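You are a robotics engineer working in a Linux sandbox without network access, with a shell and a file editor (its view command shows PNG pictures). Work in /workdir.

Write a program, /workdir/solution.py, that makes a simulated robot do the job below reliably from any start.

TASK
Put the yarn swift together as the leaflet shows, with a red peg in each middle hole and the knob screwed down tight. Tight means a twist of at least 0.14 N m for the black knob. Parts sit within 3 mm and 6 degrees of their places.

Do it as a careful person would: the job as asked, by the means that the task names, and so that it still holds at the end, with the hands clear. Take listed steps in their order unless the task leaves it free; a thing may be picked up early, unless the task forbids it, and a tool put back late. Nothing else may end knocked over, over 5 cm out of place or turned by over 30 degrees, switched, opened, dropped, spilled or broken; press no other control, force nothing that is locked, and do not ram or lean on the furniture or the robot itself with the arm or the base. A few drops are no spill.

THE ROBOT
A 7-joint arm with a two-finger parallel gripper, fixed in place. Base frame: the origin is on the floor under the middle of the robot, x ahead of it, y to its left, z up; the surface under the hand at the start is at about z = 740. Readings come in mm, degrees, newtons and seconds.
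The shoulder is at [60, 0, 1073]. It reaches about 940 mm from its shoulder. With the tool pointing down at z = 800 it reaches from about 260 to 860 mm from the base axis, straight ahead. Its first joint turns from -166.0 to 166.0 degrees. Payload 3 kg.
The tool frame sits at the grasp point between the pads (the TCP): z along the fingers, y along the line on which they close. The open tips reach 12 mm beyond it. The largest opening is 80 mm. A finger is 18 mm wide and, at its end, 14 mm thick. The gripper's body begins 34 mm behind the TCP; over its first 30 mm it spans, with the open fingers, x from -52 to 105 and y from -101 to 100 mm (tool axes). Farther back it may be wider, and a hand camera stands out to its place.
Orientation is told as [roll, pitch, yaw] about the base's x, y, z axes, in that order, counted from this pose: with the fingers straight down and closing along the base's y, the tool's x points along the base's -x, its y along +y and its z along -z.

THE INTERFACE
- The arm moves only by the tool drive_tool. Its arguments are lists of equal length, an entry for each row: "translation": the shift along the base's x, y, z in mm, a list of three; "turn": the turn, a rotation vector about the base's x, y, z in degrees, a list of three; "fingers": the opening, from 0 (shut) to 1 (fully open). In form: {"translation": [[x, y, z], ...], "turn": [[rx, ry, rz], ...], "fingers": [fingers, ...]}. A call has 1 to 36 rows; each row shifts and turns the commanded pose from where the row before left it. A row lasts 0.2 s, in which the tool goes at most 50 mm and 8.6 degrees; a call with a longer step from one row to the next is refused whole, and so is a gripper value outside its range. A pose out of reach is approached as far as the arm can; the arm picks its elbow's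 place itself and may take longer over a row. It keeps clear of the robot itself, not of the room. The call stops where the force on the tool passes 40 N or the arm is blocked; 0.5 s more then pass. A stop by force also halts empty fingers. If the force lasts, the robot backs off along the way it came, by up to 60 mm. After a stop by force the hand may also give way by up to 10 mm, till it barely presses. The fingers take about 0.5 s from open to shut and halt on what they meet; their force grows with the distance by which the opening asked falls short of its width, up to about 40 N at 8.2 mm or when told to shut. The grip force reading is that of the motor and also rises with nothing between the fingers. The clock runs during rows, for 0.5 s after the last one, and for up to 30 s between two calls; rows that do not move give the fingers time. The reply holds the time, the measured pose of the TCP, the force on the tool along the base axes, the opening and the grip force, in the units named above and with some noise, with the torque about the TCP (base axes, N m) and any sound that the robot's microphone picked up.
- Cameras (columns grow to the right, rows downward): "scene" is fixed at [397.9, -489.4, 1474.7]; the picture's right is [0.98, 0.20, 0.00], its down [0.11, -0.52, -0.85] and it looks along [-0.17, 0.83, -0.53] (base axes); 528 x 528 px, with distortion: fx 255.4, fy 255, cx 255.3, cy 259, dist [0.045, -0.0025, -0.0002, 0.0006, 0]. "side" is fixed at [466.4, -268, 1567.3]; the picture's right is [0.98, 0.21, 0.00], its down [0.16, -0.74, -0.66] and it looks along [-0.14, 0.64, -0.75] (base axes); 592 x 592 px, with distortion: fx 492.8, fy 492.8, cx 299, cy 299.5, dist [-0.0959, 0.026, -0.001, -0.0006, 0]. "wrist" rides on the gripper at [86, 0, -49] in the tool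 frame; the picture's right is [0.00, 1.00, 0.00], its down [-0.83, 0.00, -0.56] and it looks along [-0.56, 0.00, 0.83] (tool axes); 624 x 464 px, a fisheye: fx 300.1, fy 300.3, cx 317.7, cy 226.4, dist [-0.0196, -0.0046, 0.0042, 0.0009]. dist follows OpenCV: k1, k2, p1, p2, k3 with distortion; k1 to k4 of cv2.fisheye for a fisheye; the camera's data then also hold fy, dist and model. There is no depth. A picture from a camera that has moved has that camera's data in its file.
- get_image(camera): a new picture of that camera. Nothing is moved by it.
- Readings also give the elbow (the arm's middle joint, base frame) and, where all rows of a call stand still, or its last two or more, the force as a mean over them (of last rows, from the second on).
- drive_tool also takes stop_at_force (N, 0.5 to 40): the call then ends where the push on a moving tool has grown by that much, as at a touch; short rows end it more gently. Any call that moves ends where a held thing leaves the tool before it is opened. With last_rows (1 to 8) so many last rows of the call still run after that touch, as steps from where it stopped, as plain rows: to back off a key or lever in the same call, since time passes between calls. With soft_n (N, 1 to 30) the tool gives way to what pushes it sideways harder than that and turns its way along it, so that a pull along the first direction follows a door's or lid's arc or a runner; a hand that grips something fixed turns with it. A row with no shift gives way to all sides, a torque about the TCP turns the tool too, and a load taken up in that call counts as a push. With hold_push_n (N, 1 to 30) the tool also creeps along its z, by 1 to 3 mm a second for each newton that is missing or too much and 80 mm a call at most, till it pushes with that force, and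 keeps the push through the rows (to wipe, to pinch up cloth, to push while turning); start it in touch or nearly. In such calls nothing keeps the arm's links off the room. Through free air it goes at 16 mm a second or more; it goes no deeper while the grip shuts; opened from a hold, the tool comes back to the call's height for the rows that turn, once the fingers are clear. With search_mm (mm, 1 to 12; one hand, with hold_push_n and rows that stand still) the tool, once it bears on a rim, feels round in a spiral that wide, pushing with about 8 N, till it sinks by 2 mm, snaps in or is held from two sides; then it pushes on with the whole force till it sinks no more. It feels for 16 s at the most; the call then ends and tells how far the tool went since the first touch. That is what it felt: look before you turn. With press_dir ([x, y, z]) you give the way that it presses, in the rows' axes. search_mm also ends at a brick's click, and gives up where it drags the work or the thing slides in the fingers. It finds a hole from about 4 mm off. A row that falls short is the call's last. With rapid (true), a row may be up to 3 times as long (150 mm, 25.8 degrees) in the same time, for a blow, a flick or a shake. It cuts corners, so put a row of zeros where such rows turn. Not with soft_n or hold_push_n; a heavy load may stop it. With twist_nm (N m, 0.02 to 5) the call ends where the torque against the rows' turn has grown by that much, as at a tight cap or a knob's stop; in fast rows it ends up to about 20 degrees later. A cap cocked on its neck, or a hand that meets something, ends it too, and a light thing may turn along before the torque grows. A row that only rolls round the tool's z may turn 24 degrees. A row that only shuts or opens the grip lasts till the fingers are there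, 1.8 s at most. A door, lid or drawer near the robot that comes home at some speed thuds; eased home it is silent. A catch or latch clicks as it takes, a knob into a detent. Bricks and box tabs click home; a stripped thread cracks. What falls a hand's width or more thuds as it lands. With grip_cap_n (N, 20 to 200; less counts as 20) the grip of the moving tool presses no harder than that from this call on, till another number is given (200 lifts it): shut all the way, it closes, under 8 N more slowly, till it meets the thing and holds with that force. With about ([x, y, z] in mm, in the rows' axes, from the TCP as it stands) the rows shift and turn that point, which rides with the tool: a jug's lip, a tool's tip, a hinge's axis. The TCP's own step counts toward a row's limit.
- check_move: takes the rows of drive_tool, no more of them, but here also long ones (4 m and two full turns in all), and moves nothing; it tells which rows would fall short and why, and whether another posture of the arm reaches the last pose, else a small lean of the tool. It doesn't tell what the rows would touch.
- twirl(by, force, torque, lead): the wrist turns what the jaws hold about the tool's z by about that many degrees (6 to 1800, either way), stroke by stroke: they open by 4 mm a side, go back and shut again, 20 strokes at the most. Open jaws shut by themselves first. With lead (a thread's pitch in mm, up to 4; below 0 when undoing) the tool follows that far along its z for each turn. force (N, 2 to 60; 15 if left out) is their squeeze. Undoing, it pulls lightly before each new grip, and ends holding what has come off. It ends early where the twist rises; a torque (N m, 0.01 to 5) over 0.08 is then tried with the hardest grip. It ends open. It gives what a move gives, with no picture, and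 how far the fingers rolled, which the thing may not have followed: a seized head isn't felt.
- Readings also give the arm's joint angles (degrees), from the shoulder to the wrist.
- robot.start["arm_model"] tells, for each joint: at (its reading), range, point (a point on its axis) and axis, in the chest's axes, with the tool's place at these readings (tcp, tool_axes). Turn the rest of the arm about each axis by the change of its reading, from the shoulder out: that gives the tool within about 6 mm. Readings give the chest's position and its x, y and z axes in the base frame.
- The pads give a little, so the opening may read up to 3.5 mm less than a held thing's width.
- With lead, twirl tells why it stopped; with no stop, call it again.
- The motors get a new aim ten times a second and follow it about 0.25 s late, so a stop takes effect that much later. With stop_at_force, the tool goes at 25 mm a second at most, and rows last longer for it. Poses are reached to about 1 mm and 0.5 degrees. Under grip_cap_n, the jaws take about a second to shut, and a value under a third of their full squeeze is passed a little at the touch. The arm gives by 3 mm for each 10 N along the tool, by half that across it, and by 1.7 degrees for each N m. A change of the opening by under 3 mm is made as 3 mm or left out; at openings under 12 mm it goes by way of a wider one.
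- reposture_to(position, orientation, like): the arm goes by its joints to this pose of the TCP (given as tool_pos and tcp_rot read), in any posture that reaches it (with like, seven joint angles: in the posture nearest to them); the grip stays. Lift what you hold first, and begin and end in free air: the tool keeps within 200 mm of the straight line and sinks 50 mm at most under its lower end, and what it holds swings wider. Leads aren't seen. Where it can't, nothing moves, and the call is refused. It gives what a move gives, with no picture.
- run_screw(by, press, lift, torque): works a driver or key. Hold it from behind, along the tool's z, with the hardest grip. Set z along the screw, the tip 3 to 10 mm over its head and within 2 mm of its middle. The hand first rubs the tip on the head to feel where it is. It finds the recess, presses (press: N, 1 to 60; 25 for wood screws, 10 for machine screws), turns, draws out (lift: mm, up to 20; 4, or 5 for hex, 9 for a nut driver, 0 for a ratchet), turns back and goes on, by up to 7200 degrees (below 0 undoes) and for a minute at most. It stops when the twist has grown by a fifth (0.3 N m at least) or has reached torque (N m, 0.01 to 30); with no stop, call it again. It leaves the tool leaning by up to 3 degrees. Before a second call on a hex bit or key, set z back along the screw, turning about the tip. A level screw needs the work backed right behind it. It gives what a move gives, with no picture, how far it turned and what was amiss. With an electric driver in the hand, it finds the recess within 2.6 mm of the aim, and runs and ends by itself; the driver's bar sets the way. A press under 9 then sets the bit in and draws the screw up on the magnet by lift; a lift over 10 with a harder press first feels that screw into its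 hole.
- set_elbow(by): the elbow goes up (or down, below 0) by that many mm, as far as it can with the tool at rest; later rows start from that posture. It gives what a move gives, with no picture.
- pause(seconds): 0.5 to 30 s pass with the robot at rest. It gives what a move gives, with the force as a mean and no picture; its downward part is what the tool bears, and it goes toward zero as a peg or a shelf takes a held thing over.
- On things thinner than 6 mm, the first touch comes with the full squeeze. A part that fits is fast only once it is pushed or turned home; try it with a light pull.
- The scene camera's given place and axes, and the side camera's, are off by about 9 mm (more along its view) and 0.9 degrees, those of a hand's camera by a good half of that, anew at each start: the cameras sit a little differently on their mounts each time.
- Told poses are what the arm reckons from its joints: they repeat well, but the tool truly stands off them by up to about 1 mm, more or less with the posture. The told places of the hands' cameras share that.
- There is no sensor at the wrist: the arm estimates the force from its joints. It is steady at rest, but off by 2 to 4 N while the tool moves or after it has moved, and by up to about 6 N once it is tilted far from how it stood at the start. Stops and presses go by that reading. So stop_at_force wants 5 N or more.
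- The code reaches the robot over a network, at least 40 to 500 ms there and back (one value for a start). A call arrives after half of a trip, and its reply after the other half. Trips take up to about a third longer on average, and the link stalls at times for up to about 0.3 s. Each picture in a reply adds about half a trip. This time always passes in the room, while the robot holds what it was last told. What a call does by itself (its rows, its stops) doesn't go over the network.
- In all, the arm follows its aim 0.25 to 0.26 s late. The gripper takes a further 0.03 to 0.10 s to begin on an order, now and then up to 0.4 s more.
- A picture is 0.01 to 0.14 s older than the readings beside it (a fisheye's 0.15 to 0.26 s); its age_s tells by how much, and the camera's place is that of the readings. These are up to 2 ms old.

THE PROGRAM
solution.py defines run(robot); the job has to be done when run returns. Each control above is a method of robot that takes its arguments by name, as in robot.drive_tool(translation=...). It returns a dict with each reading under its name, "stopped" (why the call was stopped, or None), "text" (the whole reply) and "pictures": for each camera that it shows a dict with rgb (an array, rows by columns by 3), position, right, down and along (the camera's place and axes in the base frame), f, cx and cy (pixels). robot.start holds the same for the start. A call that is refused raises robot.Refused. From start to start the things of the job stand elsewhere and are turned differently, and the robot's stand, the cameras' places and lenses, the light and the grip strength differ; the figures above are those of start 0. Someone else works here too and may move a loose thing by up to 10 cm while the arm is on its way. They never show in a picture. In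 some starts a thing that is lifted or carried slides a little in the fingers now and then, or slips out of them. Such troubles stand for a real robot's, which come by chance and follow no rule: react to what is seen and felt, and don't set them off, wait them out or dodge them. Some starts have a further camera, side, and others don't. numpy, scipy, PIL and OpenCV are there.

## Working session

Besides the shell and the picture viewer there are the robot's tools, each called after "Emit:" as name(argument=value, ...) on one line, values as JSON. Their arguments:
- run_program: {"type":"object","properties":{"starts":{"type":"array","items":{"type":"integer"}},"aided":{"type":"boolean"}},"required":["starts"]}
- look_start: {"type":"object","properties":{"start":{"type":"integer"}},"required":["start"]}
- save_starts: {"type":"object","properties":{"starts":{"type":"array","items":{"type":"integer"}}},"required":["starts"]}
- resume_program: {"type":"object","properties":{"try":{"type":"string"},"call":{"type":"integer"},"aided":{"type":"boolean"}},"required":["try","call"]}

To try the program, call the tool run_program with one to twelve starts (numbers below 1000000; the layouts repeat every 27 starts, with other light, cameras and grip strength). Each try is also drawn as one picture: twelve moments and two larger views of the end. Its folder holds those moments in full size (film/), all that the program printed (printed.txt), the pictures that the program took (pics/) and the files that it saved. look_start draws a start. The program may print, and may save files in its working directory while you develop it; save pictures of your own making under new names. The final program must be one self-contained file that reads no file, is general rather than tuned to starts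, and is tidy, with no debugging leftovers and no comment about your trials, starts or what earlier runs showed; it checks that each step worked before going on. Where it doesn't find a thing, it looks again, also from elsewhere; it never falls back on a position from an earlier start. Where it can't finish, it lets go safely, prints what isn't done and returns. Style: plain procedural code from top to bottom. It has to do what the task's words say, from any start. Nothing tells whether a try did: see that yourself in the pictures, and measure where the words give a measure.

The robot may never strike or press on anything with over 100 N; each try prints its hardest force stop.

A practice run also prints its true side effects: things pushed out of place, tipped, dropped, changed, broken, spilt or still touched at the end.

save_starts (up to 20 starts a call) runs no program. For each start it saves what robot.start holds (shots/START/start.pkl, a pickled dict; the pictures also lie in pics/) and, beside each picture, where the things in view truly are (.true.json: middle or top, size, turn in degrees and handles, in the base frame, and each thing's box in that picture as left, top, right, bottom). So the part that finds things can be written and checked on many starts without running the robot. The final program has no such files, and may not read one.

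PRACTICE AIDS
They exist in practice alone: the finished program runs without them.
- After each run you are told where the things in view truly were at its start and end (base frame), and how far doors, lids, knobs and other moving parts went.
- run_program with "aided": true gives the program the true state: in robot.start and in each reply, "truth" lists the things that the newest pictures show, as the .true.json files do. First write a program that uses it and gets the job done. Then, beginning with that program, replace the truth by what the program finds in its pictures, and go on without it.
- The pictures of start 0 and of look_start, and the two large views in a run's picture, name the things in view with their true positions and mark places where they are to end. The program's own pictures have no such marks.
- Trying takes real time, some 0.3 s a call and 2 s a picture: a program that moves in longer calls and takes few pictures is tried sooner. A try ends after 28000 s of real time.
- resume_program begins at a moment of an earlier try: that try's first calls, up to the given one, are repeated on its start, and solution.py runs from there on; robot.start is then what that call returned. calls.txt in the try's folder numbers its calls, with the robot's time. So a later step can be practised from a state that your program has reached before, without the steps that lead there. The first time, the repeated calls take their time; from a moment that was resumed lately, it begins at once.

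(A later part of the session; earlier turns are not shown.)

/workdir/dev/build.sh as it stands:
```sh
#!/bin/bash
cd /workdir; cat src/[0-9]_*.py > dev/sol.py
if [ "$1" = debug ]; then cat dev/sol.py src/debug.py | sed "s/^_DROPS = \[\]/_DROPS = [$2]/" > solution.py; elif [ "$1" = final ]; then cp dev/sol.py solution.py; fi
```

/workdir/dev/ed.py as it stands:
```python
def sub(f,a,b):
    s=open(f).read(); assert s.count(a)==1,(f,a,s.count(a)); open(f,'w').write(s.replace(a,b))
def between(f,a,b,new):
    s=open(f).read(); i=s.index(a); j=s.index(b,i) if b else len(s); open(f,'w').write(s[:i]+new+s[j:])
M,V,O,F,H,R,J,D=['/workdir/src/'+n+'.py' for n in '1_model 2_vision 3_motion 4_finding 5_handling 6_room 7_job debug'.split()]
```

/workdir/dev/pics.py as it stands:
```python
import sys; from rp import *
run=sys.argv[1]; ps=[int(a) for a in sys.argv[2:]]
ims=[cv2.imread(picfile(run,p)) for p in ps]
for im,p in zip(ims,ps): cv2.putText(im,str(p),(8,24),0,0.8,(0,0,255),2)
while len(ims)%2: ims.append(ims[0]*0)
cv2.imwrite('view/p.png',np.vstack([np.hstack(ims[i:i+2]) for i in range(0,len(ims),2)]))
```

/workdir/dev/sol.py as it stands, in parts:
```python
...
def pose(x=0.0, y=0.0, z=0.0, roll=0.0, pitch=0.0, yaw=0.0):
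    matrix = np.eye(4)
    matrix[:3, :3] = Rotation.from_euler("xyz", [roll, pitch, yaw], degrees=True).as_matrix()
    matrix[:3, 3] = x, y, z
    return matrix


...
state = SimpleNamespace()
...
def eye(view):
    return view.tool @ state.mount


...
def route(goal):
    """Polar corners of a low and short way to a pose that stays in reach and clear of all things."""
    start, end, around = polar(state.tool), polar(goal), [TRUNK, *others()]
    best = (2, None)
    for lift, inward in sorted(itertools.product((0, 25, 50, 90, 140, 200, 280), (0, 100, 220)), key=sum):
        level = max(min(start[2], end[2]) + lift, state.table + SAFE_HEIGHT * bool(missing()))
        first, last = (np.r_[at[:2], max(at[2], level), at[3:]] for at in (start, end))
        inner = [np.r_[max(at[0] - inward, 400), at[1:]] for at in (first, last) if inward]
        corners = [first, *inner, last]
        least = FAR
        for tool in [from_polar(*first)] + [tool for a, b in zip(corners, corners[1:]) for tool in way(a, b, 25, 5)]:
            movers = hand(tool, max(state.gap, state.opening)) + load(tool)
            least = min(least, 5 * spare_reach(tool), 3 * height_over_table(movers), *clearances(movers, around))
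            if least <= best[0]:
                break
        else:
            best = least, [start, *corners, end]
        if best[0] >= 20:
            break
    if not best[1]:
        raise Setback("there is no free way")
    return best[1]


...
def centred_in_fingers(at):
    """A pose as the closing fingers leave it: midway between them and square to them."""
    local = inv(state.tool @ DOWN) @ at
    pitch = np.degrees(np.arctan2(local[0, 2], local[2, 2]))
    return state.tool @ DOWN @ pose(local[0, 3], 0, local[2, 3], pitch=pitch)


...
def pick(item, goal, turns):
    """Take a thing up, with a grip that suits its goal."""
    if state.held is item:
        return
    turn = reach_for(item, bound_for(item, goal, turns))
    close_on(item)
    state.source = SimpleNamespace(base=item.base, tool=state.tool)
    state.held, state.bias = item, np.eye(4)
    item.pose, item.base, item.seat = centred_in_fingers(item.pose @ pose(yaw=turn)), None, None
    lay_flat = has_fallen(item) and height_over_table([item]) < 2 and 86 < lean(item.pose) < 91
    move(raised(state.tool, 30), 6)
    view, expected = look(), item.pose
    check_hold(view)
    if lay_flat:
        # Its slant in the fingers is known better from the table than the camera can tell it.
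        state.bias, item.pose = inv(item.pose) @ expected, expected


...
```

Emit:
run_program(starts=[59,72,4,8], aided=true)

```text
start 59: the program ran to its end; ended at 846 s after 400 calls; force stops 0; side effects: none; picture: runs/024_start59/film.png
truly, at the start (base frame, mm): swift foot middle [514.0, 620.0, 781.0], turned 22.0 degrees; brass collar middle [358.0, 455.0, 747.0], turned 55.0 degrees; dark lower arm middle [251.0, 472.0, 750.0], turned -46.0 degrees; pale upper arm middle [703.0, 177.0, 750.0], turned 134.0 degrees; red peg middle [793.0, 284.0, 799.0], turned -61.0 degrees; red peg middle [817.0, 240.0, 799.0], turned -61.0 degrees; red peg middle [841.0, 197.0, 799.0], turned -61.0 degrees; red peg middle [865.0, 153.0, 799.0], turned -61.0 degrees; black knob middle [469.0, 343.0, 755.0], turned 130.0 degrees
truly, at the end (base frame, mm): swift foot middle [183.0, 601.0, 781.0], turned 22.0 degrees; brass collar middle [183.0, 601.0, 781.0], turned 118.0 degrees; dark lower arm middle [182.0, 601.0, 798.0], turned -149.0 degrees; pale upper arm middle [183.0, 601.0, 798.0], turned 120.0 degrees; red peg middle [109.0, 726.0, 847.0], turned -105.0 degrees; red peg middle [58.0, 527.0, 847.0], turned -14.0 degrees; red peg middle [307.0, 675.0, 847.0], turned 76.0 degrees; red peg middle [256.0, 476.0, 847.0], turned -60.0 degrees; black knob middle [183.0, 601.0, 825.0], turned 58.0 degrees
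[24 p7] Setback: the foot is no longer where it was
[165 p42] Setback: the knob has slipped out of the fingers
[191 p49] Setback: the foot is no longer where it was
[400 p101] The yarn swift is put together.
calls 400 pics 101 clock 846 cpu 45

start 72: the program ran to its end; ended at 724 s after 399 calls; force stops 0; side effects: none; picture: runs/024_start72/film.png
truly, at the start (base frame, mm): swift foot middle [629.0, 570.0, 781.0], turned 4.0 degrees; brass collar middle [307.0, 770.0, 747.0], turned -29.0 degrees; dark lower arm middle [260.0, 584.0, 750.0], turned -39.0 degrees; pale upper arm middle [580.0, 251.0, 750.0], turned -50.0 degrees; red peg middle [640.0, 323.0, 799.0], turned -35.0 degrees; red peg middle [681.0, 294.0, 799.0], turned -35.0 degrees; red peg middle [722.0, 266.0, 799.0], turned -35.0 degrees; red peg middle [763.0, 237.0, 799.0], turned -35.0 degrees; black knob middle [372.0, 722.0, 755.0], turned 82.0 degrees; peg block middle [701.0, 280.0, 749.0], turned -35.0 degrees
truly, at the end (base frame, mm): swift foot middle [288.0, 583.0, 781.0], turned 3.0 degrees; brass collar middle [288.0, 583.0, 781.0], turned -72.0 degrees; dark lower arm middle [288.0, 583.0, 798.0], turned -6.0 degrees; pale upper arm middle [288.0, 583.0, 798.0], turned -96.0 degrees; red peg middle [433.0, 569.0, 847.0], turned -158.0 degrees; red peg middle [144.0, 597.0, 847.0], turned -51.0 degrees; red peg middle [302.0, 727.0, 847.0], turned 39.0 degrees; red peg middle [274.0, 438.0, 847.0], turned -97.0 degrees; black knob middle [288.0, 583.0, 825.0], turned 155.0 degrees
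[140 p35] Setback: the knob has slipped out of the fingers
[218 p54] Setback: the peg 4 has slipped out of the fingers
[345 p86] Setback: the peg 4 is no longer where it was
[399 p100] The yarn swift is put together.
calls 399 pics 100 clock 724 cpu 46

start 4: the program ran to its end; ended at 1476 s after 763 calls; force stops 0; side effects: swift peg on the floor; picture: runs/024_start4/film.png
truly, at the start (base frame, mm): swift foot middle [462.0, 454.0, 781.0], turned 156.0 degrees; brass collar middle [235.0, 381.0, 747.0], turned 147.0 degrees; dark lower arm middle [245.0, 466.0, 750.0], turned -47.0 degrees; pale upper arm middle [590.0, 135.0, 750.0], turned -59.0 degrees; red peg middle [659.0, 401.0, 799.0], turned -53.0 degrees; red peg middle [689.0, 361.0, 799.0], turned -53.0 degrees; red peg middle [720.0, 321.0, 799.0], turned -53.0 degrees; red peg middle [750.0, 281.0, 799.0], turned -53.0 degrees; black knob middle [307.0, 743.0, 755.0], turned -3.0 degrees
truly, at the end (base frame, mm): swift foot middle [462.0, 453.0, 781.0], turned 156.0 degrees; brass collar middle [462.0, 454.0, 781.0], turned 176.0 degrees; dark lower arm middle [462.0, 453.0, 798.0], turned -160.0 degrees; pale upper arm middle [462.0, 453.0, 798.0], turned -70.0 degrees; red peg middle [412.0, 589.0, 847.0], turned -115.0 degrees; red peg middle [-173.0, 792.0, 9.0], turned 48.0 degrees; red peg middle [325.0, 403.0, 847.0], turned -25.0 degrees; red peg middle [598.0, 503.0, 847.0], turned 6.0 degrees; black knob middle [462.0, 453.0, 825.0], turned 41.0 degrees
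[138 p36] Setback: the knob has slipped out of the fingers
[352 p89] Setback: the peg 3 has slipped out of the fingers
[438 p112] Setback: there is no way to take the peg 3
[465 p121] Setback: not in sight: peg 3
[492 p130] Setback: not in sight: peg 3
[519 p139] Setback: not in sight: peg 3
[546 p148] Setback: not in sight: peg 3
[573 p157] Setback: not in sight: peg 3
[763 p220] Not done: 1 middle holes have no peg
calls 763 pics 220 clock 1476 cpu 268

start 8: the program ran to its end; ended at 775 s after 416 calls; force stops 0; side effects: none; picture: runs/024_start8/film.png
truly, at the start (base frame, mm): swift foot middle [470.0, 498.0, 781.0], turned -157.0 degrees; brass collar middle [393.0, 606.0, 747.0], turned 28.0 degrees; dark lower arm middle [350.0, 694.0, 750.0], turned -135.0 degrees; pale upper arm middle [542.0, 137.0, 750.0], turned -60.0 degrees; red peg middle [677.0, 186.0, 799.0], turned -14.0 degrees; red peg middle [726.0, 174.0, 799.0], turned -14.0 degrees; red peg middle [774.0, 161.0, 799.0], turned -14.0 degrees; red peg middle [823.0, 149.0, 799.0], turned -14.0 degrees; black knob middle [296.0, 403.0, 755.0], turned 40.0 degrees
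truly, at the end (base frame, mm): swift foot middle [469.0, 498.0, 781.0], turned -156.0 degrees; brass collar middle [468.0, 497.0, 781.0], turned -63.0 degrees; dark lower arm middle [468.0, 498.0, 798.0], turned 179.0 degrees; pale upper arm middle [469.0, 498.0, 798.0], turned -91.0 degrees; red peg middle [470.0, 644.0, 847.0], turned -136.0 degrees; red peg middle [323.0, 500.0, 847.0], turned -46.0 degrees; red peg middle [613.0, 496.0, 847.0], turned -43.0 degrees; red peg middle [467.0, 353.0, 847.0], turned -62.0 degrees; black knob middle [469.0, 498.0, 825.0], turned 27.0 degrees
[87 p22] Setback: the pale arm has slipped out of the fingers
[155 p40] Setback: the knob has slipped out of the fingers
[292 p73] Setback: the peg 2 has slipped out of the fingers
[416 p106] The yarn swift is put together.
calls 416 pics 106 clock 775 cpu 38
```

```bash
cd /workdir; awk -F'[][ ]' '$2>=345 && $2<=466' runs/024_start4/log.txt | grep -v "  > \|route\|stencil\|fit dark\|fit pale\|fit foot\|fit collar\|fit knob" | cut -c1-190 | head -70
```

```text
[349 p89 654s]    fit peg 3 1 held q 0.89 [ -0.57  -0.47 -77.08  -0.17   0.6    0.01] err [ 0.5 -1.   0.2] tilt 0
[349 p89 654s] best_turn 90
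[349 p89 654s] == DROP peg 3 23 27
[352 p89 664s] !! Setback: the peg 3 has slipped out of the fingers
[352 p89 664s] == regroup
[364 p93 680s]    fit leaflet 4  q 0.96 [670.94 561.29 739.96  -0.     0.   -54.36] 
[364 p93 680s]    fit peg block 4  q 0.94 [704.33 339.75 739.56   0.02   0.03 127.34] 
[364 p93 680s] == check_seat peg 3 
[364 p93 680s] == find peg 3 
[364 p93 680s]    fit peg 3 4  q 0.53 [ 698.98  363.23  767.53 -124.94   89.02 -179.21] 
[364 p93 680s] plan_grip peg 2 11.0 [ 0. 78. -0.] 315 0.1s
[364 p93 680s] == insert peg 2 
[364 p93 680s] == pick peg 2 
[364 p93 680s] plan_grip peg 2 11.0 [ 0. 78. -0.] 315 0.1s
[367 p94 689s]    fit peg block 1  q 0.94 [704.65 340.2  739.58   0.02   0.04 127.39] err [-0.3 -0.8 -0.4] tilt 0
[367 p94 689s]    fit peg 2 1  q 0.87 [720.01 319.94 744.31   0.22   0.47 127.39] err [-0.1 -0.6 -0.7] tilt 0
[369 p94 694s] feel False [-0.5  1.1 -0.3]
[371 p95 695s]    fit peg block 1  q 0.96 [704.66 340.22 740.06   0.03   0.05 127.31] err [-0.3 -0.8  0.1] tilt 0
[371 p95 695s]    fit peg 2 1  q 0.88 [719.93 319.9  745.19   0.33   0.48 127.31] err [-0.1 -0.6  0.2] tilt 0
[376 p96 700s]    fit peg 2 1 held q 0.88 [ -0.06  -0.71 -78.31  -0.29  -0.03   0.03] err [ 0.3 -0.9  0.1] tilt 0
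[376 p96 700s] best_turn 90
[379 p97 709s]    fit peg 2 1 held q 0.89 [ -0.38  -0.49 -77.98  -0.14  -0.17   0.11] err [ 0.7 -1.6  0.1] tilt 0
[382 p98 712s]    fit peg 2 1 held q 0.90 [ -0.47  -0.47 -77.73  -0.12  -0.26   0.11] err [ 0.1 -1.5  1. ] tilt 0
[385 p99 714s]    fit peg 2 1 held q 0.89 [ -0.45  -0.44 -77.78  -0.1   -0.28   0.11] err [-0.1 -0.8  0.6] tilt 0
[386 p99 717s] feel False [ 0.  -0.7  0.2]
[387 p99 719s] feel False [-0.1  0.5 -0.2]
[388 p99 720s] == leave_seated
[390 p99 723s] feel False [ 0.1 -0.1  0.1]
[393 p100 725s]    fit peg 2 1  q 0.88 [326.14 401.38 793.62   0.32  -0.31 111.84] err [ 0.5 -0.8  0.6] tilt 0
[396 p101 728s] == check_seat peg 2 
[396 p101 728s]    fit peg 2 1  q 0.88 [326.26 401.37 792.86   0.3   -0.09 110.96] err [ 0.6 -0.6 -0.1] tilt 0
[396 p101 728s] plan_grip peg 1 7.9 [ 0. 78. -0.] 285 0.1s
[396 p101 728s] == insert peg 1 
[396 p101 728s] == pick peg 1 
[396 p101 728s] plan_grip peg 1 7.9 [ 0. 78. -0.] 285 0.1s
[399 p102 735s]    fit peg block 1  q 0.94 [704.66 339.66 740.     0.03   0.05 127.41] err [-0.3 -1.3 -0. ] tilt 0
[399 p102 735s]    fit peg 1 1  q 0.88 [750.19 279.98 744.76   0.33   0.16 127.41] err [ 0.3 -0.7 -0.2] tilt 0
[401 p102 740s] feel False [-0.5 -1.1 -0. ]
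[403 p103 741s]    fit peg block 1  q 0.94 [704.64 339.78 740.12   0.03   0.05 127.39] err [-0.4 -1.2  0.1] tilt 0
[403 p103 741s]    fit peg 1 1  q 0.88 [750.1  280.18 745.06   0.33   0.08 127.39] err [ 0.3 -0.6  0.1] tilt 0
[408 p104 746s]    fit peg 1 1 held q 0.90 [ -0.28   0.31 -77.18   0.43   0.17   0.04] err [-0.1 -1.5  0.8] tilt 0
[408 p104 746s] best_turn 90
[411 p105 753s]    fit peg 1 1 held q 0.90 [ -0.3    0.13 -77.07   0.25   0.     0.1 ] err [ 0.4 -1.4  1. ] tilt 0
[414 p106 756s]    fit peg 1 1 held q 0.90 [ -0.47  -0.01 -77.16   0.17   0.14   0.09] err [ 0.6 -1.8  1. ] tilt 0
[417 p107 759s]    fit peg 1 1 held q 0.90 [ -0.37  -0.06 -77.16   0.13   0.1    0.09] err [ 0.3 -1.5  1.2] tilt 0
[420 p108 761s]    fit peg 1 1 held q 0.90 [ -0.29  -0.07 -77.18   0.13   0.03   0.1 ] err [ 0.4 -1.9  0.3] tilt 0
[423 p109 764s]    fit peg 1 1 held q 0.90 [ -0.36  -0.11 -77.14   0.1    0.05   0.09] err [ 0.8 -1.1  0.9] tilt 0
[426 p110 766s]    fit peg 1 1 held q 0.90 [ -0.22  -0.17 -77.13   0.06  -0.07   0.1 ] err [ 0.8 -1.9  1.1] tilt 0
[428 p110 770s] feel False [-0.3  0.7  0.6]
[429 p110 772s] feel False [ 0.1 -0.8 -0.9]
[430 p110 773s] == leave_seated
[432 p110 775s] feel False [-0.1  0.3 -0.2]
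[435 p111 778s]    fit peg 1 1  q 0.88 [597.89 501.83 793.59   0.1   -0.29 111.71] err [ 0.1 -1.4  0.6] tilt 0
[438 p112 781s] == check_seat peg 1 
[438 p112 781s]    fit peg 1 1  q 0.87 [598.15 501.98 792.65  -0.09   0.47 110.59] err [-0.1 -0.6 -0.4] tilt 0
[438 p112 781s] cross yaw 20 0.0 0.0s
[438 p112 781s] == insert peg 3 
[438 p112 781s] cross yaw 20 0.0 0.0s
[438 p112 781s] plan_grip peg 3 26.9 [ -6.3   71.94 -50.56] 0 0.1s
[438 p112 781s] plan_grip peg 3 19.1 [ -6.3   71.94 -50.56] 0 0.1s
[438 p112 781s] plan_grip peg 3 19.2 [ -6.3   71.94 -50.56] 0 0.1s
[438 p112 781s] plan_grip peg 3 18.9 [ -6.3   71.94 -50.56] 0 0.1s
[438 p112 781s] plan_grip peg 3 18.6 [ -6.3   71.94 -50.56] 0 0.1s
[438 p112 781s] plan_grip peg 3 18.3 [ -6.3   71.94 -50.56] 0 0.1s
[438 p112 781s] plan_grip peg 3 18.4 [ -6.3   71.94 -50.56] 0 0.1s
[438 p112 781s] plan_grip peg 3 19.9 [ -6.3   71.94 -50.56] 0 0.1s
[438 p112 781s] plan_grip peg 3 18.2 [ -6.3   71.94 -50.56] 0 0.1s
[438 p112 781s] plan_grip peg 3 18.0 [ -6.3   71.94 -50.56] 0 0.1s
[438 p112 781s] plan_grip peg 3 17.7 [ -6.3   71.94 -50.56] 0 0.1s
[438 p112 781s] plan_grip peg 3 17.7 [ -6.3   71.94 -50.56] 0 0.1s
```

```bash
cd /workdir; awk -F'[][ ]' '$2>=218 && $2<=392' runs/024_start72/log.txt | grep -v "  > \|route\|stencil\|fit dark\|fit pale\|fit foot\|fit collar\|fit knob" | cut -c1-170 | head -90
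```

```text
[218 p54 462s] !! Setback: the peg 4 has slipped out of the fingers
[218 p54 462s] == regroup
[230 p58 476s]    fit leaflet 4  q 0.95 [733.64 675.04 739.87  -0.     0.   -43.01] 
[230 p58 476s]    fit peg block 4  q 0.93 [702.01 279.5  738.42   0.02   0.02 145.12] 
[230 p58 476s] == check_seat peg 4 
[230 p58 476s] == find peg 4 
[230 p58 476s]    fit peg 4 4  q 0.87 [610.34 373.64 739.55 -21.78  34.56  88.89] 
[230 p58 476s]    fit peg 4 4  q 0.54 [579.53 424.19 804.56 159.24  39.5   85.06] 
[230 p58 476s] plan_grip peg 3 10.8 [ 0. 78. -0.] 315 0.1s
[230 p58 476s] == insert peg 3 
[230 p58 476s] == pick peg 3 
[230 p58 476s] plan_grip peg 3 10.8 [ 0. 78. -0.] 315 0.1s
[233 p59 486s]    fit peg block 1  q 0.96 [701.38 279.62 739.77   0.03   0.02 145.13] err [ 0.4 -0.4 -0.2] tilt 0
[233 p59 486s]    fit peg 3 1  q 0.87 [681.03 293.52 744.57   0.3    0.4  145.13] err [-0.1 -0.  -0.4] tilt 0
[235 p59 490s] feel False [-0.4  0.2  0.2]
[237 p60 491s]    fit peg block 1  q 0.97 [701.47 279.57 739.92   0.04   0.02 145.19] err [ 0.5 -0.4 -0.1] tilt 0
[237 p60 491s]    fit peg 3 1  q 0.88 [681.22 293.68 744.54   0.16   0.35 145.19] err [ 0.  -0.  -0.5] tilt 0
[242 p61 496s]    fit peg 3 1 held q 0.89 [ -0.72   0.01 -77.57  -0.04   0.17  -0.05] err [ 0.5 -0.1 -0.2] tilt 0
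[242 p61 496s] best_turn 270
[245 p62 504s]    fit peg 3 1 held q 0.89 [ -1.     0.14 -77.25   0.05   0.3   -0.07] err [ 0.5 -0.  -0.1] tilt 1
[248 p63 506s]    fit peg 3 1 held q 0.89 [ -1.     0.12 -77.17   0.05   0.27  -0.08] err [ 1.  -0.3  0.2] tilt 0
[251 p64 509s]    fit peg 3 1 held q 0.89 [ -1.04   0.14 -77.21   0.07   0.3   -0.08] err [ 0.8  0.1 -0. ] tilt 0
[254 p65 511s]    fit peg 3 1 held q 0.89 [ -1.04   0.16 -77.2    0.08   0.3   -0.08] err [ 0.8 -0.2 -0. ] tilt 0
[257 p66 513s]    fit peg 3 1 held q 0.89 [ -0.97   0.11 -77.25   0.05   0.28  -0.07] err [ 0.4 -0.6  0.5] tilt 0
[258 p66 516s] feel False [ 0.1 -0.3  0.5]
[259 p66 518s] feel False [ 0.4  0.1 -0.2]
[260 p66 519s] == leave_seated
[262 p66 521s] feel False [ 0.1  0.2 -0.3]
[265 p67 524s]    fit peg 3 1  q 0.88 [411.88 461.99 793.55  -0.23  -0.37  83.74] err [ 0.6 -0.3  0.5] tilt 0
[268 p68 527s] == check_seat peg 3 
[268 p68 527s]    fit peg 3 1  q 0.87 [411.75 462.   793.36  -0.26  -0.39  84.68] err [ 0.5 -0.3  0.4] tilt 0
[268 p68 527s] plan_grip peg 2 14.4 [ 0. 78. -0.] 315 0.2s
[268 p68 527s] == insert peg 2 
[268 p68 527s] == pick peg 2 
[268 p68 527s] plan_grip peg 2 14.4 [ 0. 78. -0.] 315 0.2s
[271 p69 534s]    fit peg block 1  q 0.96 [701.61 279.62 739.87   0.04   0.03 145.09] err [ 0.6 -0.4 -0.1] tilt 0
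[271 p69 534s]    fit peg 2 1  q 0.87 [722.23 264.84 744.75   0.29   0.35 145.09] err [ 0.1 -0.8 -0.3] tilt 0
[273 p69 538s] feel False [0.1 0.2 0.3]
[275 p70 539s]    fit peg block 1  q 0.95 [701.5  279.54 739.99   0.05   0.04 145.16] err [ 0.5 -0.5 -0. ] tilt 0
[275 p70 539s]    fit peg 2 1  q 0.88 [722.21 265.02 744.42   0.39   0.49 145.16] err [ 0.  -0.4 -0.6] tilt 0
[280 p71 544s]    fit peg 2 1 held q 0.89 [ -0.97  -0.02 -76.66  -0.06  -0.17  -0.04] err [-0.2 -0.8  0.3] tilt 0
[280 p71 544s] best_turn 90
[283 p72 552s]    fit peg 2 1 held q 0.89 [ -1.21   0.15 -76.58   0.01   0.09  -0.06] err [ 1.  -1.3  0.2] tilt 0
[286 p73 555s]    fit peg 2 1 held q 0.89 [ -1.06   0.16 -76.64   0.02   0.02  -0.07] err [ 0.8 -0.8 -0.2] tilt 0
[287 p73 557s] feel False [ 0.1 -0.2 -0.1]
[288 p73 560s] feel False [ 0.7 -0.6  0.6]
[289 p73 560s] == leave_seated
[291 p73 563s] feel False [-0.1 -0.1 -0.1]
[294 p74 565s]    fit peg 2 1  q 0.88 [570.47 592.29 793.68  -0.03   0.14 173.9 ] err [ 1.3 -0.7  0.7] tilt 0
[297 p75 568s] == check_seat peg 2 
[297 p75 568s]    fit peg 2 1  q 0.87 [570.42 592.19 793.25   0.79   0.26 173.95] err [ 1.3 -0.   0.2] tilt 0
[297 p75 568s] plan_grip peg 1 7.2 [ 0. 78. -0.] 270 0.1s
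[297 p75 568s] == insert peg 1 
[297 p75 568s] == pick peg 1 
[297 p75 568s] plan_grip peg 1 7.2 [ 0. 78. -0.] 270 0.1s
[300 p76 576s]    fit peg block 1  q 0.93 [701.64 279.22 740.19   0.06   0.04 145.29] err [ 0.6 -0.8  0.2] tilt 0
[300 p76 576s]    fit peg 1 1  q 0.86 [763.29 236.2  745.18   0.3    0.14 145.29] err [ 0.3 -0.5  0.2] tilt 0
[302 p76 580s] feel False [-0.5  0.2  0.2]
[304 p77 582s]    fit peg block 1  q 0.90 [701.29 279.35 740.23   0.06   0.04 145.23] err [ 0.3 -0.6  0.2] tilt 0
[304 p77 582s]    fit peg 1 1  q 0.88 [762.86 236.43 745.3    0.2    0.05 145.23] err [-0.1 -0.4  0.3] tilt 0
[309 p78 587s]    fit peg 1 1 held q 0.89 [  0.11  -0.31 -78.2   -0.25  -0.23  -0.06] err [ 0.5 -1.1  0.2] tilt 0
[309 p78 587s] best_turn 270
[312 p79 594s]    fit peg 1 1 held q 0.89 [  0.12  -0.02 -78.37  -0.09  -0.09  -0.03] err [ 1.1 -0.8  0.5] tilt 0
[315 p80 597s]    fit peg 1 1 held q 0.89 [  0.22  -0.03 -78.36  -0.09  -0.2   -0.04] err [ 0.7 -0.6  0.1] tilt 0
[316 p80 599s] feel False [ 0.2  0.  -0.2]
[317 p80 602s] feel False [ 0.  -0.2 -0.4]
[318 p80 602s] == leave_seated
[320 p80 605s] feel False [0.3 0.  0.3]
[323 p81 607s]    fit peg 1 1  q 0.88 [542.34 304.53 793.24   0.43   0.19  -5.88] err [0.5 0.1 0.2] tilt 0
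[326 p82 610s] == check_seat peg 1 
[326 p82 610s]    fit peg 1 1  q 0.88 [542.36 304.46 791.94   0.43   0.58  -5.31] err [ 0.9  0.  -1.1] tilt 0
[326 p82 610s] plan_grip knob 31.3 [ 0. 23. -0.] 90 2.1s
[326 p82 610s] == shove [-270.  135.] 0.0 knob
[326 p82 610s] plan_grip knob 31.3 [ 0. 23. -0.] 90 2.2s
[331 p83 626s] feel False [-0.3  0.2 -0.1]
[341 p85 645s] cross yaw 175 0.0 5.7s
[341 p85 645s] == insert peg 4 
[341 p85 645s] plan_grip peg 4 3.7 [ -2.55  75.44 -40.12] 330 0.1s
[341 p85 645s] == pick peg 4 
[341 p85 645s] plan_grip peg 4 3.7 [ -2.55  75.44 -40.12] 330 0.1s
[345 p86 651s]    fit peg 4 1  q 0.00 [610.34 373.64 739.55 -21.78  34.56  88.89] err [ 8.9  7.5 31.8] tilt 88
[345 p86 651s] !! Setback: the peg 4 is no longer where it was
[345 p86 651s] == regroup
[358 p90 667s]    fit leaflet 4  q 0.95 [734.66 675.97 739.35  -0.     0.   -42.91] 
[358 p90 667s]    fit peg block 4  q 0.91 [702.9  278.44 738.8    0.06   0.04 145.04] 
[358 p90 667s] == find peg 4 
[358 p90 667s]    fit peg 4 4  q 0.89 [621.39 357.42 746.    -0.    87.6  136.44] 
[358 p90 667s]    fit peg 4 4  q 0.57 [648.15 333.37 745.21  -0.    87.6  137.47] 
[358 p90 667s]    fit peg 4 4  q 0.57 [565.68 410.75 746.52   0.    87.6  -44.07] 
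[358 p90 667s] plan_grip peg 4 17.8 [ -8.07  72.34 -47.6 ] 0 0.1s
```

```bash
cd /workdir; dev/py dev/pics.py 024_start4 90 91 92 93; grep -n "DROP" runs/024_start*/log.txt; grep -A3 "DROP peg" runs/024_start4/log.txt | cut -c1-200; grep -B3 "DROP peg" runs/024_start4/log.txt | cut -c1-200
```

```text
runs/024_start4/log.txt:194:[135 p36 189s] == DROP knob 9 13
runs/024_start4/log.txt:580:[349 p89 654s] == DROP peg 3 23 27
runs/024_start59/log.txt:233:[162 p42 285s] == DROP knob 12 16
runs/024_start72/log.txt:195:[137 p35 199s] == DROP knob 8 12
runs/024_start72/log.txt:299:[215 p54 456s] == DROP peg 4 8 12
runs/024_start8/log.txt:220:[152 p40 240s] == DROP knob 3 7
runs/024_start8/log.txt:415:[289 p73 599s] == DROP peg 2 11 15
[349 p89 654s] == DROP peg 3 23 27
[350 p89 661s]   > drive 27  [326.7, 401.6, 933.3] [0.0, -0.5, 110.3] F [0.4, 2.0, 1.7] gap 29.8 {'heard': 'thud, thud'}
[352 p89 664s] !! Setback: the peg 3 has slipped out of the fingers
[352 p89 664s] == regroup
[349 p89 654s]    fit peg 3 1 held q 0.89 [ -0.57  -0.47 -77.08  -0.17   0.6    0.01] err [ 0.5 -1.   0.2] tilt 0
[349 p89 654s] best_turn 90
[349 p89 654s]   route [[725, 30, 852, 0, 52], [725, 30, 980, 0, 52], [481, 56, 980, -1, 54], [481, 56, 909, -1, 54]] 0.0s
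[349 p89 654s] == DROP peg 3 23 27
```

View /workdir/view/p.png

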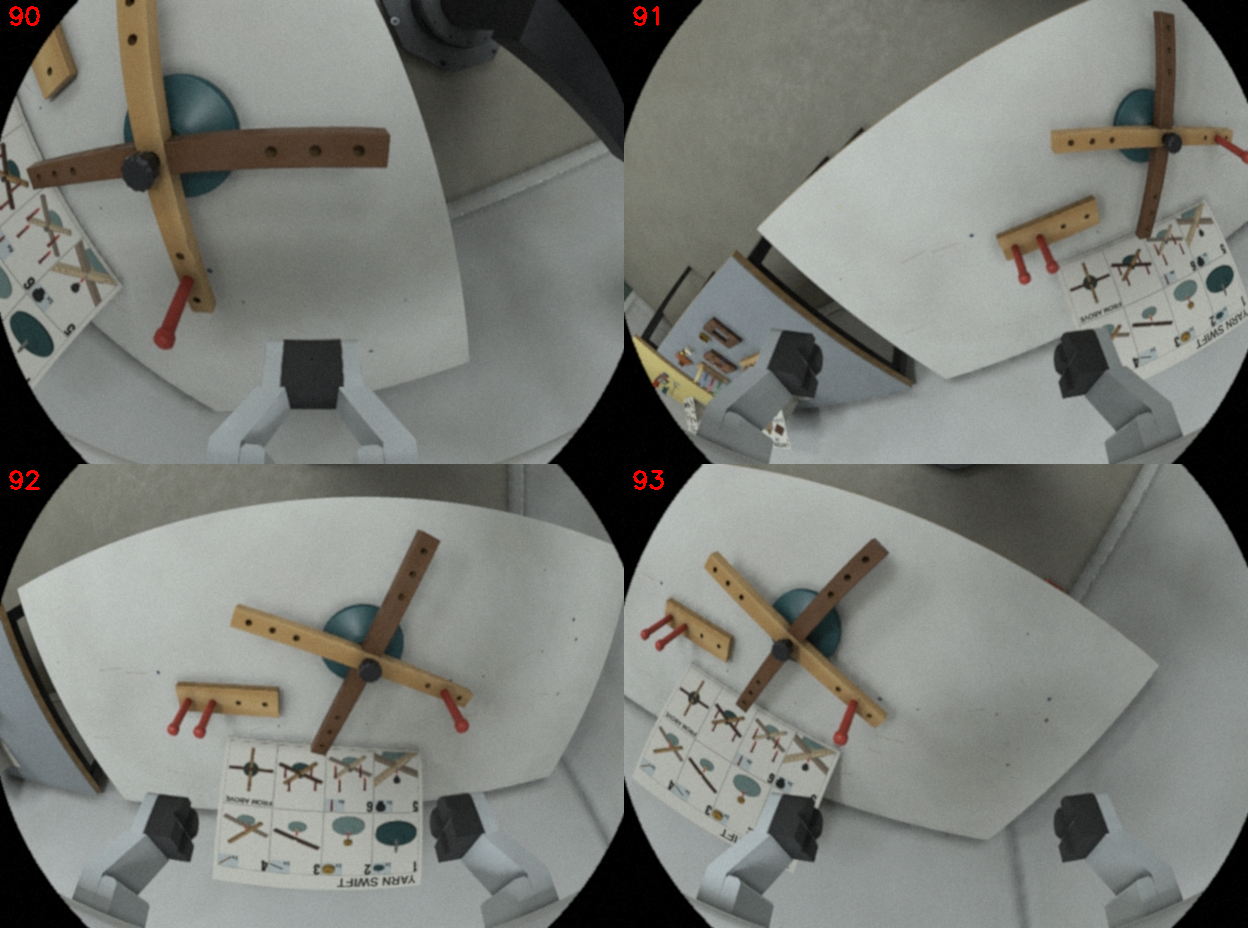

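```bash
cd /workdir; awk -F'[][ ]' '$2>=359 && $2<=399' runs/024_start72/log.txt | grep  "held\|feel\|seat\|==" | cut -c1-170; echo; awk -F'[][ ]' '$2>=293' runs/024_start8/log.txt | grep -v "  > \|route\|stencil\|fit dark\|fit pale\|fit foot\|fit collar\|fit knob\|plan_grip" | cut -c1-170 | head -32; grep -h "== shift\|== shove\|== find" runs/024_start*/log.txt | cut -c1-100
```

```text
[364 p91 681s] feel False [-0.4 -0.1 -0.4]
[371 p93 687s]    fit peg 4 1 held q 0.90 [-51.15  -0.64 -49.99  -0.52  52.09   0.21] err [-0.2  0.1  1.8] tilt 88
[375 p94 697s]    fit peg 4 1 held q 0.89 [-52.85  -0.1  -50.79  -0.14  53.46   0.  ] err [ 0.6 -1.   2.2] tilt 1
[378 p95 700s]    fit peg 4 1 held q 0.89 [-52.82  -0.09 -50.9   -0.14  53.35  -0.01] err [ 0.7 -1.5  1.9] tilt 1
[381 p96 702s]    fit peg 4 1 held q 0.89 [-52.87  -0.08 -50.8   -0.13  53.46  -0.01] err [ 0.7 -1.5  2. ] tilt 0
[382 p96 705s] feel False [1.  0.1 0.2]
[383 p96 707s] feel False [-0.1 -0.6 -0.8]
[384 p96 708s] == leave_seated
[386 p96 710s] feel False [ 0.8 -0.1 -0.1]
[392 p98 716s] == check_seat peg 4 
[392 p98 716s] == inspect

[304 p77 623s]    fit leaflet 4  q 0.91 [682.6  546.57 740.3    0.    -0.01 -33.34] 
[304 p77 623s]    fit peg block 4  q 0.95 [749.77 165.48 739.88   0.06   0.06 166.19] 
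[304 p77 623s] == check_seat peg 2 
[304 p77 623s] == find peg 2 
[304 p77 623s]    fit peg 2 4  q 0.93 [743.9  269.18 746.7   -0.    87.6  112.98] 
[304 p77 623s]    fit peg 2 4  q 0.53 [710.79 347.25 746.76  -0.    87.6  -67.02] 
[304 p77 623s] == insert peg 2 
[304 p77 623s] == pick peg 2 
[308 p78 633s]    fit peg 2 1  q 0.90 [743.35 270.29 745.87  -0.    87.6  113.03] err [-0.8 -0.1 -0.9] tilt 88
[310 p78 638s] feel False [-0.  -0.   0.7]
[312 p79 640s]    fit peg 2 1  q 0.90 [743.58 270.69 745.98   0.    87.6  113.38] err [-0.8  0.2 -0.8] tilt 88
[317 p80 645s]    fit peg 2 1 held q 0.90 [-53.25   0.24 -47.83  -0.15  52.29   0.13] err [-1.6  1.   1.6] tilt 88
[317 p80 645s] best_turn 270
[321 p81 656s]    fit peg 2 1 held q 0.88 [-50.57   0.65 -50.58   0.14  49.86   0.  ] err [-0.8 -2.2  1.1] tilt 4
[324 p82 659s]    fit peg 2 1 held q 0.87 [-49.93   0.64 -51.43   0.14  49.15   0.  ] err [-0.6 -2.6  1.3] tilt 1
[327 p83 662s]    fit peg 2 1 held q 0.88 [-49.8    0.65 -51.61   0.15  49.    -0.  ] err [-0.5 -2.   1.4] tilt 0
[328 p83 664s] feel False [-0.3  0.8 -0.3]
[329 p83 666s] feel True [ -0.3   0.5 -12.6]
[332 p84 668s]    fit peg 2 1 held q 0.88 [-50.03   0.65 -51.31   0.14  49.25  -0.  ] err [-0.6 -2.4  0.8] tilt 0
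[335 p85 671s]    fit peg 2 1 held q 0.88 [-49.92   0.68 -51.46   0.18  49.14  -0.01] err [-0.5 -1.6  1.8] tilt 1
[336 p85 674s] feel False [-0.4  0.7 -0.1]
[337 p85 675s] feel True [ -0.5   0.5 -12.9]
[340 p86 678s]    fit peg 2 1 held q 0.89 [-49.85   0.68 -51.56   0.17  49.04  -0.02] err [-0.6 -1.8  1. ] tilt 1
[343 p87 680s]    fit peg 2 1 held q 0.88 [-50.     0.65 -51.33   0.14  49.25   0.  ] err [-0.7 -1.7  1.7] tilt 1
[346 p88 683s]    fit peg 2 1 held q 0.88 [-50.08   0.68 -51.25   0.17  49.32  -0.01] err [-0.1 -2.3  1.7] tilt 0
[349 p89 686s]    fit peg 2 1 held q 0.88 [-50.04   0.67 -51.27   0.16  49.31  -0.  ] err [-0.2 -2.1  1.4] tilt 1
[352 p90 689s]    fit peg 2 1 held q 0.87 [-50.04   0.66 -51.3    0.15  49.28  -0.  ] err [-0.5 -2.   1.1] tilt 0
[355 p91 692s]    fit peg 2 1 held q 0.88 [-49.96   0.67 -51.4    0.16  49.18  -0.01] err [-0.2 -2.   1.3] tilt 1
[357 p91 696s] feel False [ 0.4  0.  -0.7]
[358 p91 698s] feel False [-0.7  0.7 -0.2]
[359 p91 699s] == leave_seated
[361 p91 702s] feel False [0.  0.1 0.2]
[13 p4 14s] == find leaflet 
[13 p4 14s] == find peg block 
[20 p6 37s] == find collar 
[20 p6 37s] == find knob 
[150 p40 211s] == find knob 
[150 p40 211s] == shift knob [204.17 636.47 767.34 180.    60.   -60.  ]
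[186 p49 273s] == find knob 
[186 p49 273s] == shift knob [214.94 619.09 756.31 180.    90.   -30.  ]
[220 p58 323s] == find knob 
[220 p58 323s] == shift knob [202.05 614.57 742.49   0.    16.   120.  ]
[257 p67 379s] == find knob 
[364 p93 680s] == find peg 3 
[450 p116 812s] == find peg 3 
[453 p117 820s] == find peg 3 
[456 p118 827s] == find peg 3 
[459 p119 834s] == find peg 3 
[462 p120 845s] == find peg 3 
[465 p121 852s] == find peg 3 
[477 p125 869s] == find peg 3 
[480 p126 877s] == find peg 3 
[483 p127 884s] == find peg 3 
[486 p128 891s] == find peg 3 
[489 p129 901s] == find peg 3 
[492 p130 909s] == find peg 3 
[504 p134 927s] == find peg 3 
[507 p135 935s] == find peg 3 
[510 p136 942s] == find peg 3 
[513 p137 948s] == find peg 3 
[516 p138 959s] == find peg 3 
[519 p139 967s] == find peg 3 
[531 p143 983s] == find peg 3 
[534 p144 991s] == find peg 3 
[537 p145 998s] == find peg 3 
[540 p146 1005s] == find peg 3 
[543 p147 1015s] == find peg 3 
[546 p148 1023s] == find peg 3 
[558 p152 1040s] == find peg 3 
[561 p153 1048s] == find peg 3 
[564 p154 1055s] == find peg 3 
[567 p155 1062s] == find peg 3 
[570 p156 1072s] == find peg 3 
[573 p157 1080s] == find peg 3 
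[585 p161 1097s] == find peg 3 
[588 p162 1105s] == find peg 3 
[591 p163 1112s] == find peg 3 
[594 p164 1118s] == find peg 3 
[597 p165 1128s] == find peg 3 
[600 p166 1136s] == find peg 3 
[612 p170 1152s] == find peg 3 
[615 p171 1160s] == find peg 3 
[618 p172 1167s] == find peg 3 
[621 p173 1174s] == find peg 3 
[624 p174 1184s] == find peg 3 
[627 p175 1192s] == find peg 3 
[639 p179 1208s] == find peg 3 
[642 p180 1216s] == find peg 3 
[645 p181 1223s] == find peg 3 
[648 p182 1230s] == find peg 3 
[651 p183 1240s] == find peg 3 
[654 p184 1247s] == find peg 3 
[666 p188 1265s] == find peg 3 
[669 p189 1273s] == find peg 3 
[672 p190 1280s] == find peg 3 
[675 p191 1287s] == find peg 3 
[678 p192 1297s] == find peg 3 
[681 p193 1305s] == find peg 3 
[693 p197 1321s] == find peg 3 
[696 p198 1329s] == find peg 3 
[699 p199 1336s] == find peg 3 
[702 p200 1342s] == find peg 3 
[705 p201 1353s] == find peg 3 
[708 p202 1360s] == find peg 3 
[720 p206 1377s] == find peg 3 
[723 p207 1385s] == find peg 3 
[726 p208 1392s] == find peg 3 
[729 p209 1398s] == find peg 3 
[732 p210 1409s] == find peg 3 
[735 p211 1416s] == find peg 3 
[747 p215 1433s] == find peg 3 
[750 p216 1441s] == find peg 3 
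[753 p217 1448s] == find peg 3 
[756 p218 1454s] == find peg 3 
[759 p219 1464s] == find peg 3 
[762 p220 1472s] == find peg 3 
[13 p4 17s] == find leaflet 
[13 p4 17s] == find peg block 
[20 p6 41s] == find collar 
[20 p6 41s] == find knob 
[20 p6 41s] == shove [ -30. -120.] 0.0 foot
[36 p11 72s] == find foot 
[36 p11 72s] == shove [-195. -105.] 0.0 foot
[177 p46 311s] == find knob 
[177 p46 311s] == shove [-135.    0.] 0.0 pale arm
[203 p53 361s] == find foot 
[13 p4 15s] == find leaflet 
[13 p4 15s] == find peg block 
[20 p6 36s] == find collar 
[20 p6 36s] == find knob 
[20 p6 36s] == shove [ -75. -120.] 0.0 foot
[152 p39 221s] == find knob 
[230 p58 476s] == find peg 4 
[326 p82 610s] == shove [-270.  135.] 0.0 knob
[358 p90 667s] == find peg 4 
[13 p4 17s] == find leaflet 
[13 p4 17s] == find peg block 
[20 p6 37s] == find collar 
[20 p6 37s] == find knob 
[99 p26 167s] == find pale arm 
[167 p44 262s] == find knob 
[304 p77 623s] == find peg 2 
```

```bash
cd /workdir; dev/py - <<'E'
from ed import *
sub(H, """    state.held, state.bias = item, np.eye(4)
    item.pose, item.base, item.seat = centred_in_fingers(item.pose @ pose(yaw=turn)), None, None
""", """    state.held, state.bias = item, np.eye(4)
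    item.pose = centred_in_fingers(item.pose @ pose(yaw=turn))
    item.base, item.seat, item.known = None, None, True
""")
sub(O, "(0, 25, 50, 90, 140, 200, 280)", "(0, 25, 50, 75, 100, 140, 200, 280)")
E
dev/build.sh debug "'collar','dark arm','pale arm'"
```

```text
(no output)
```

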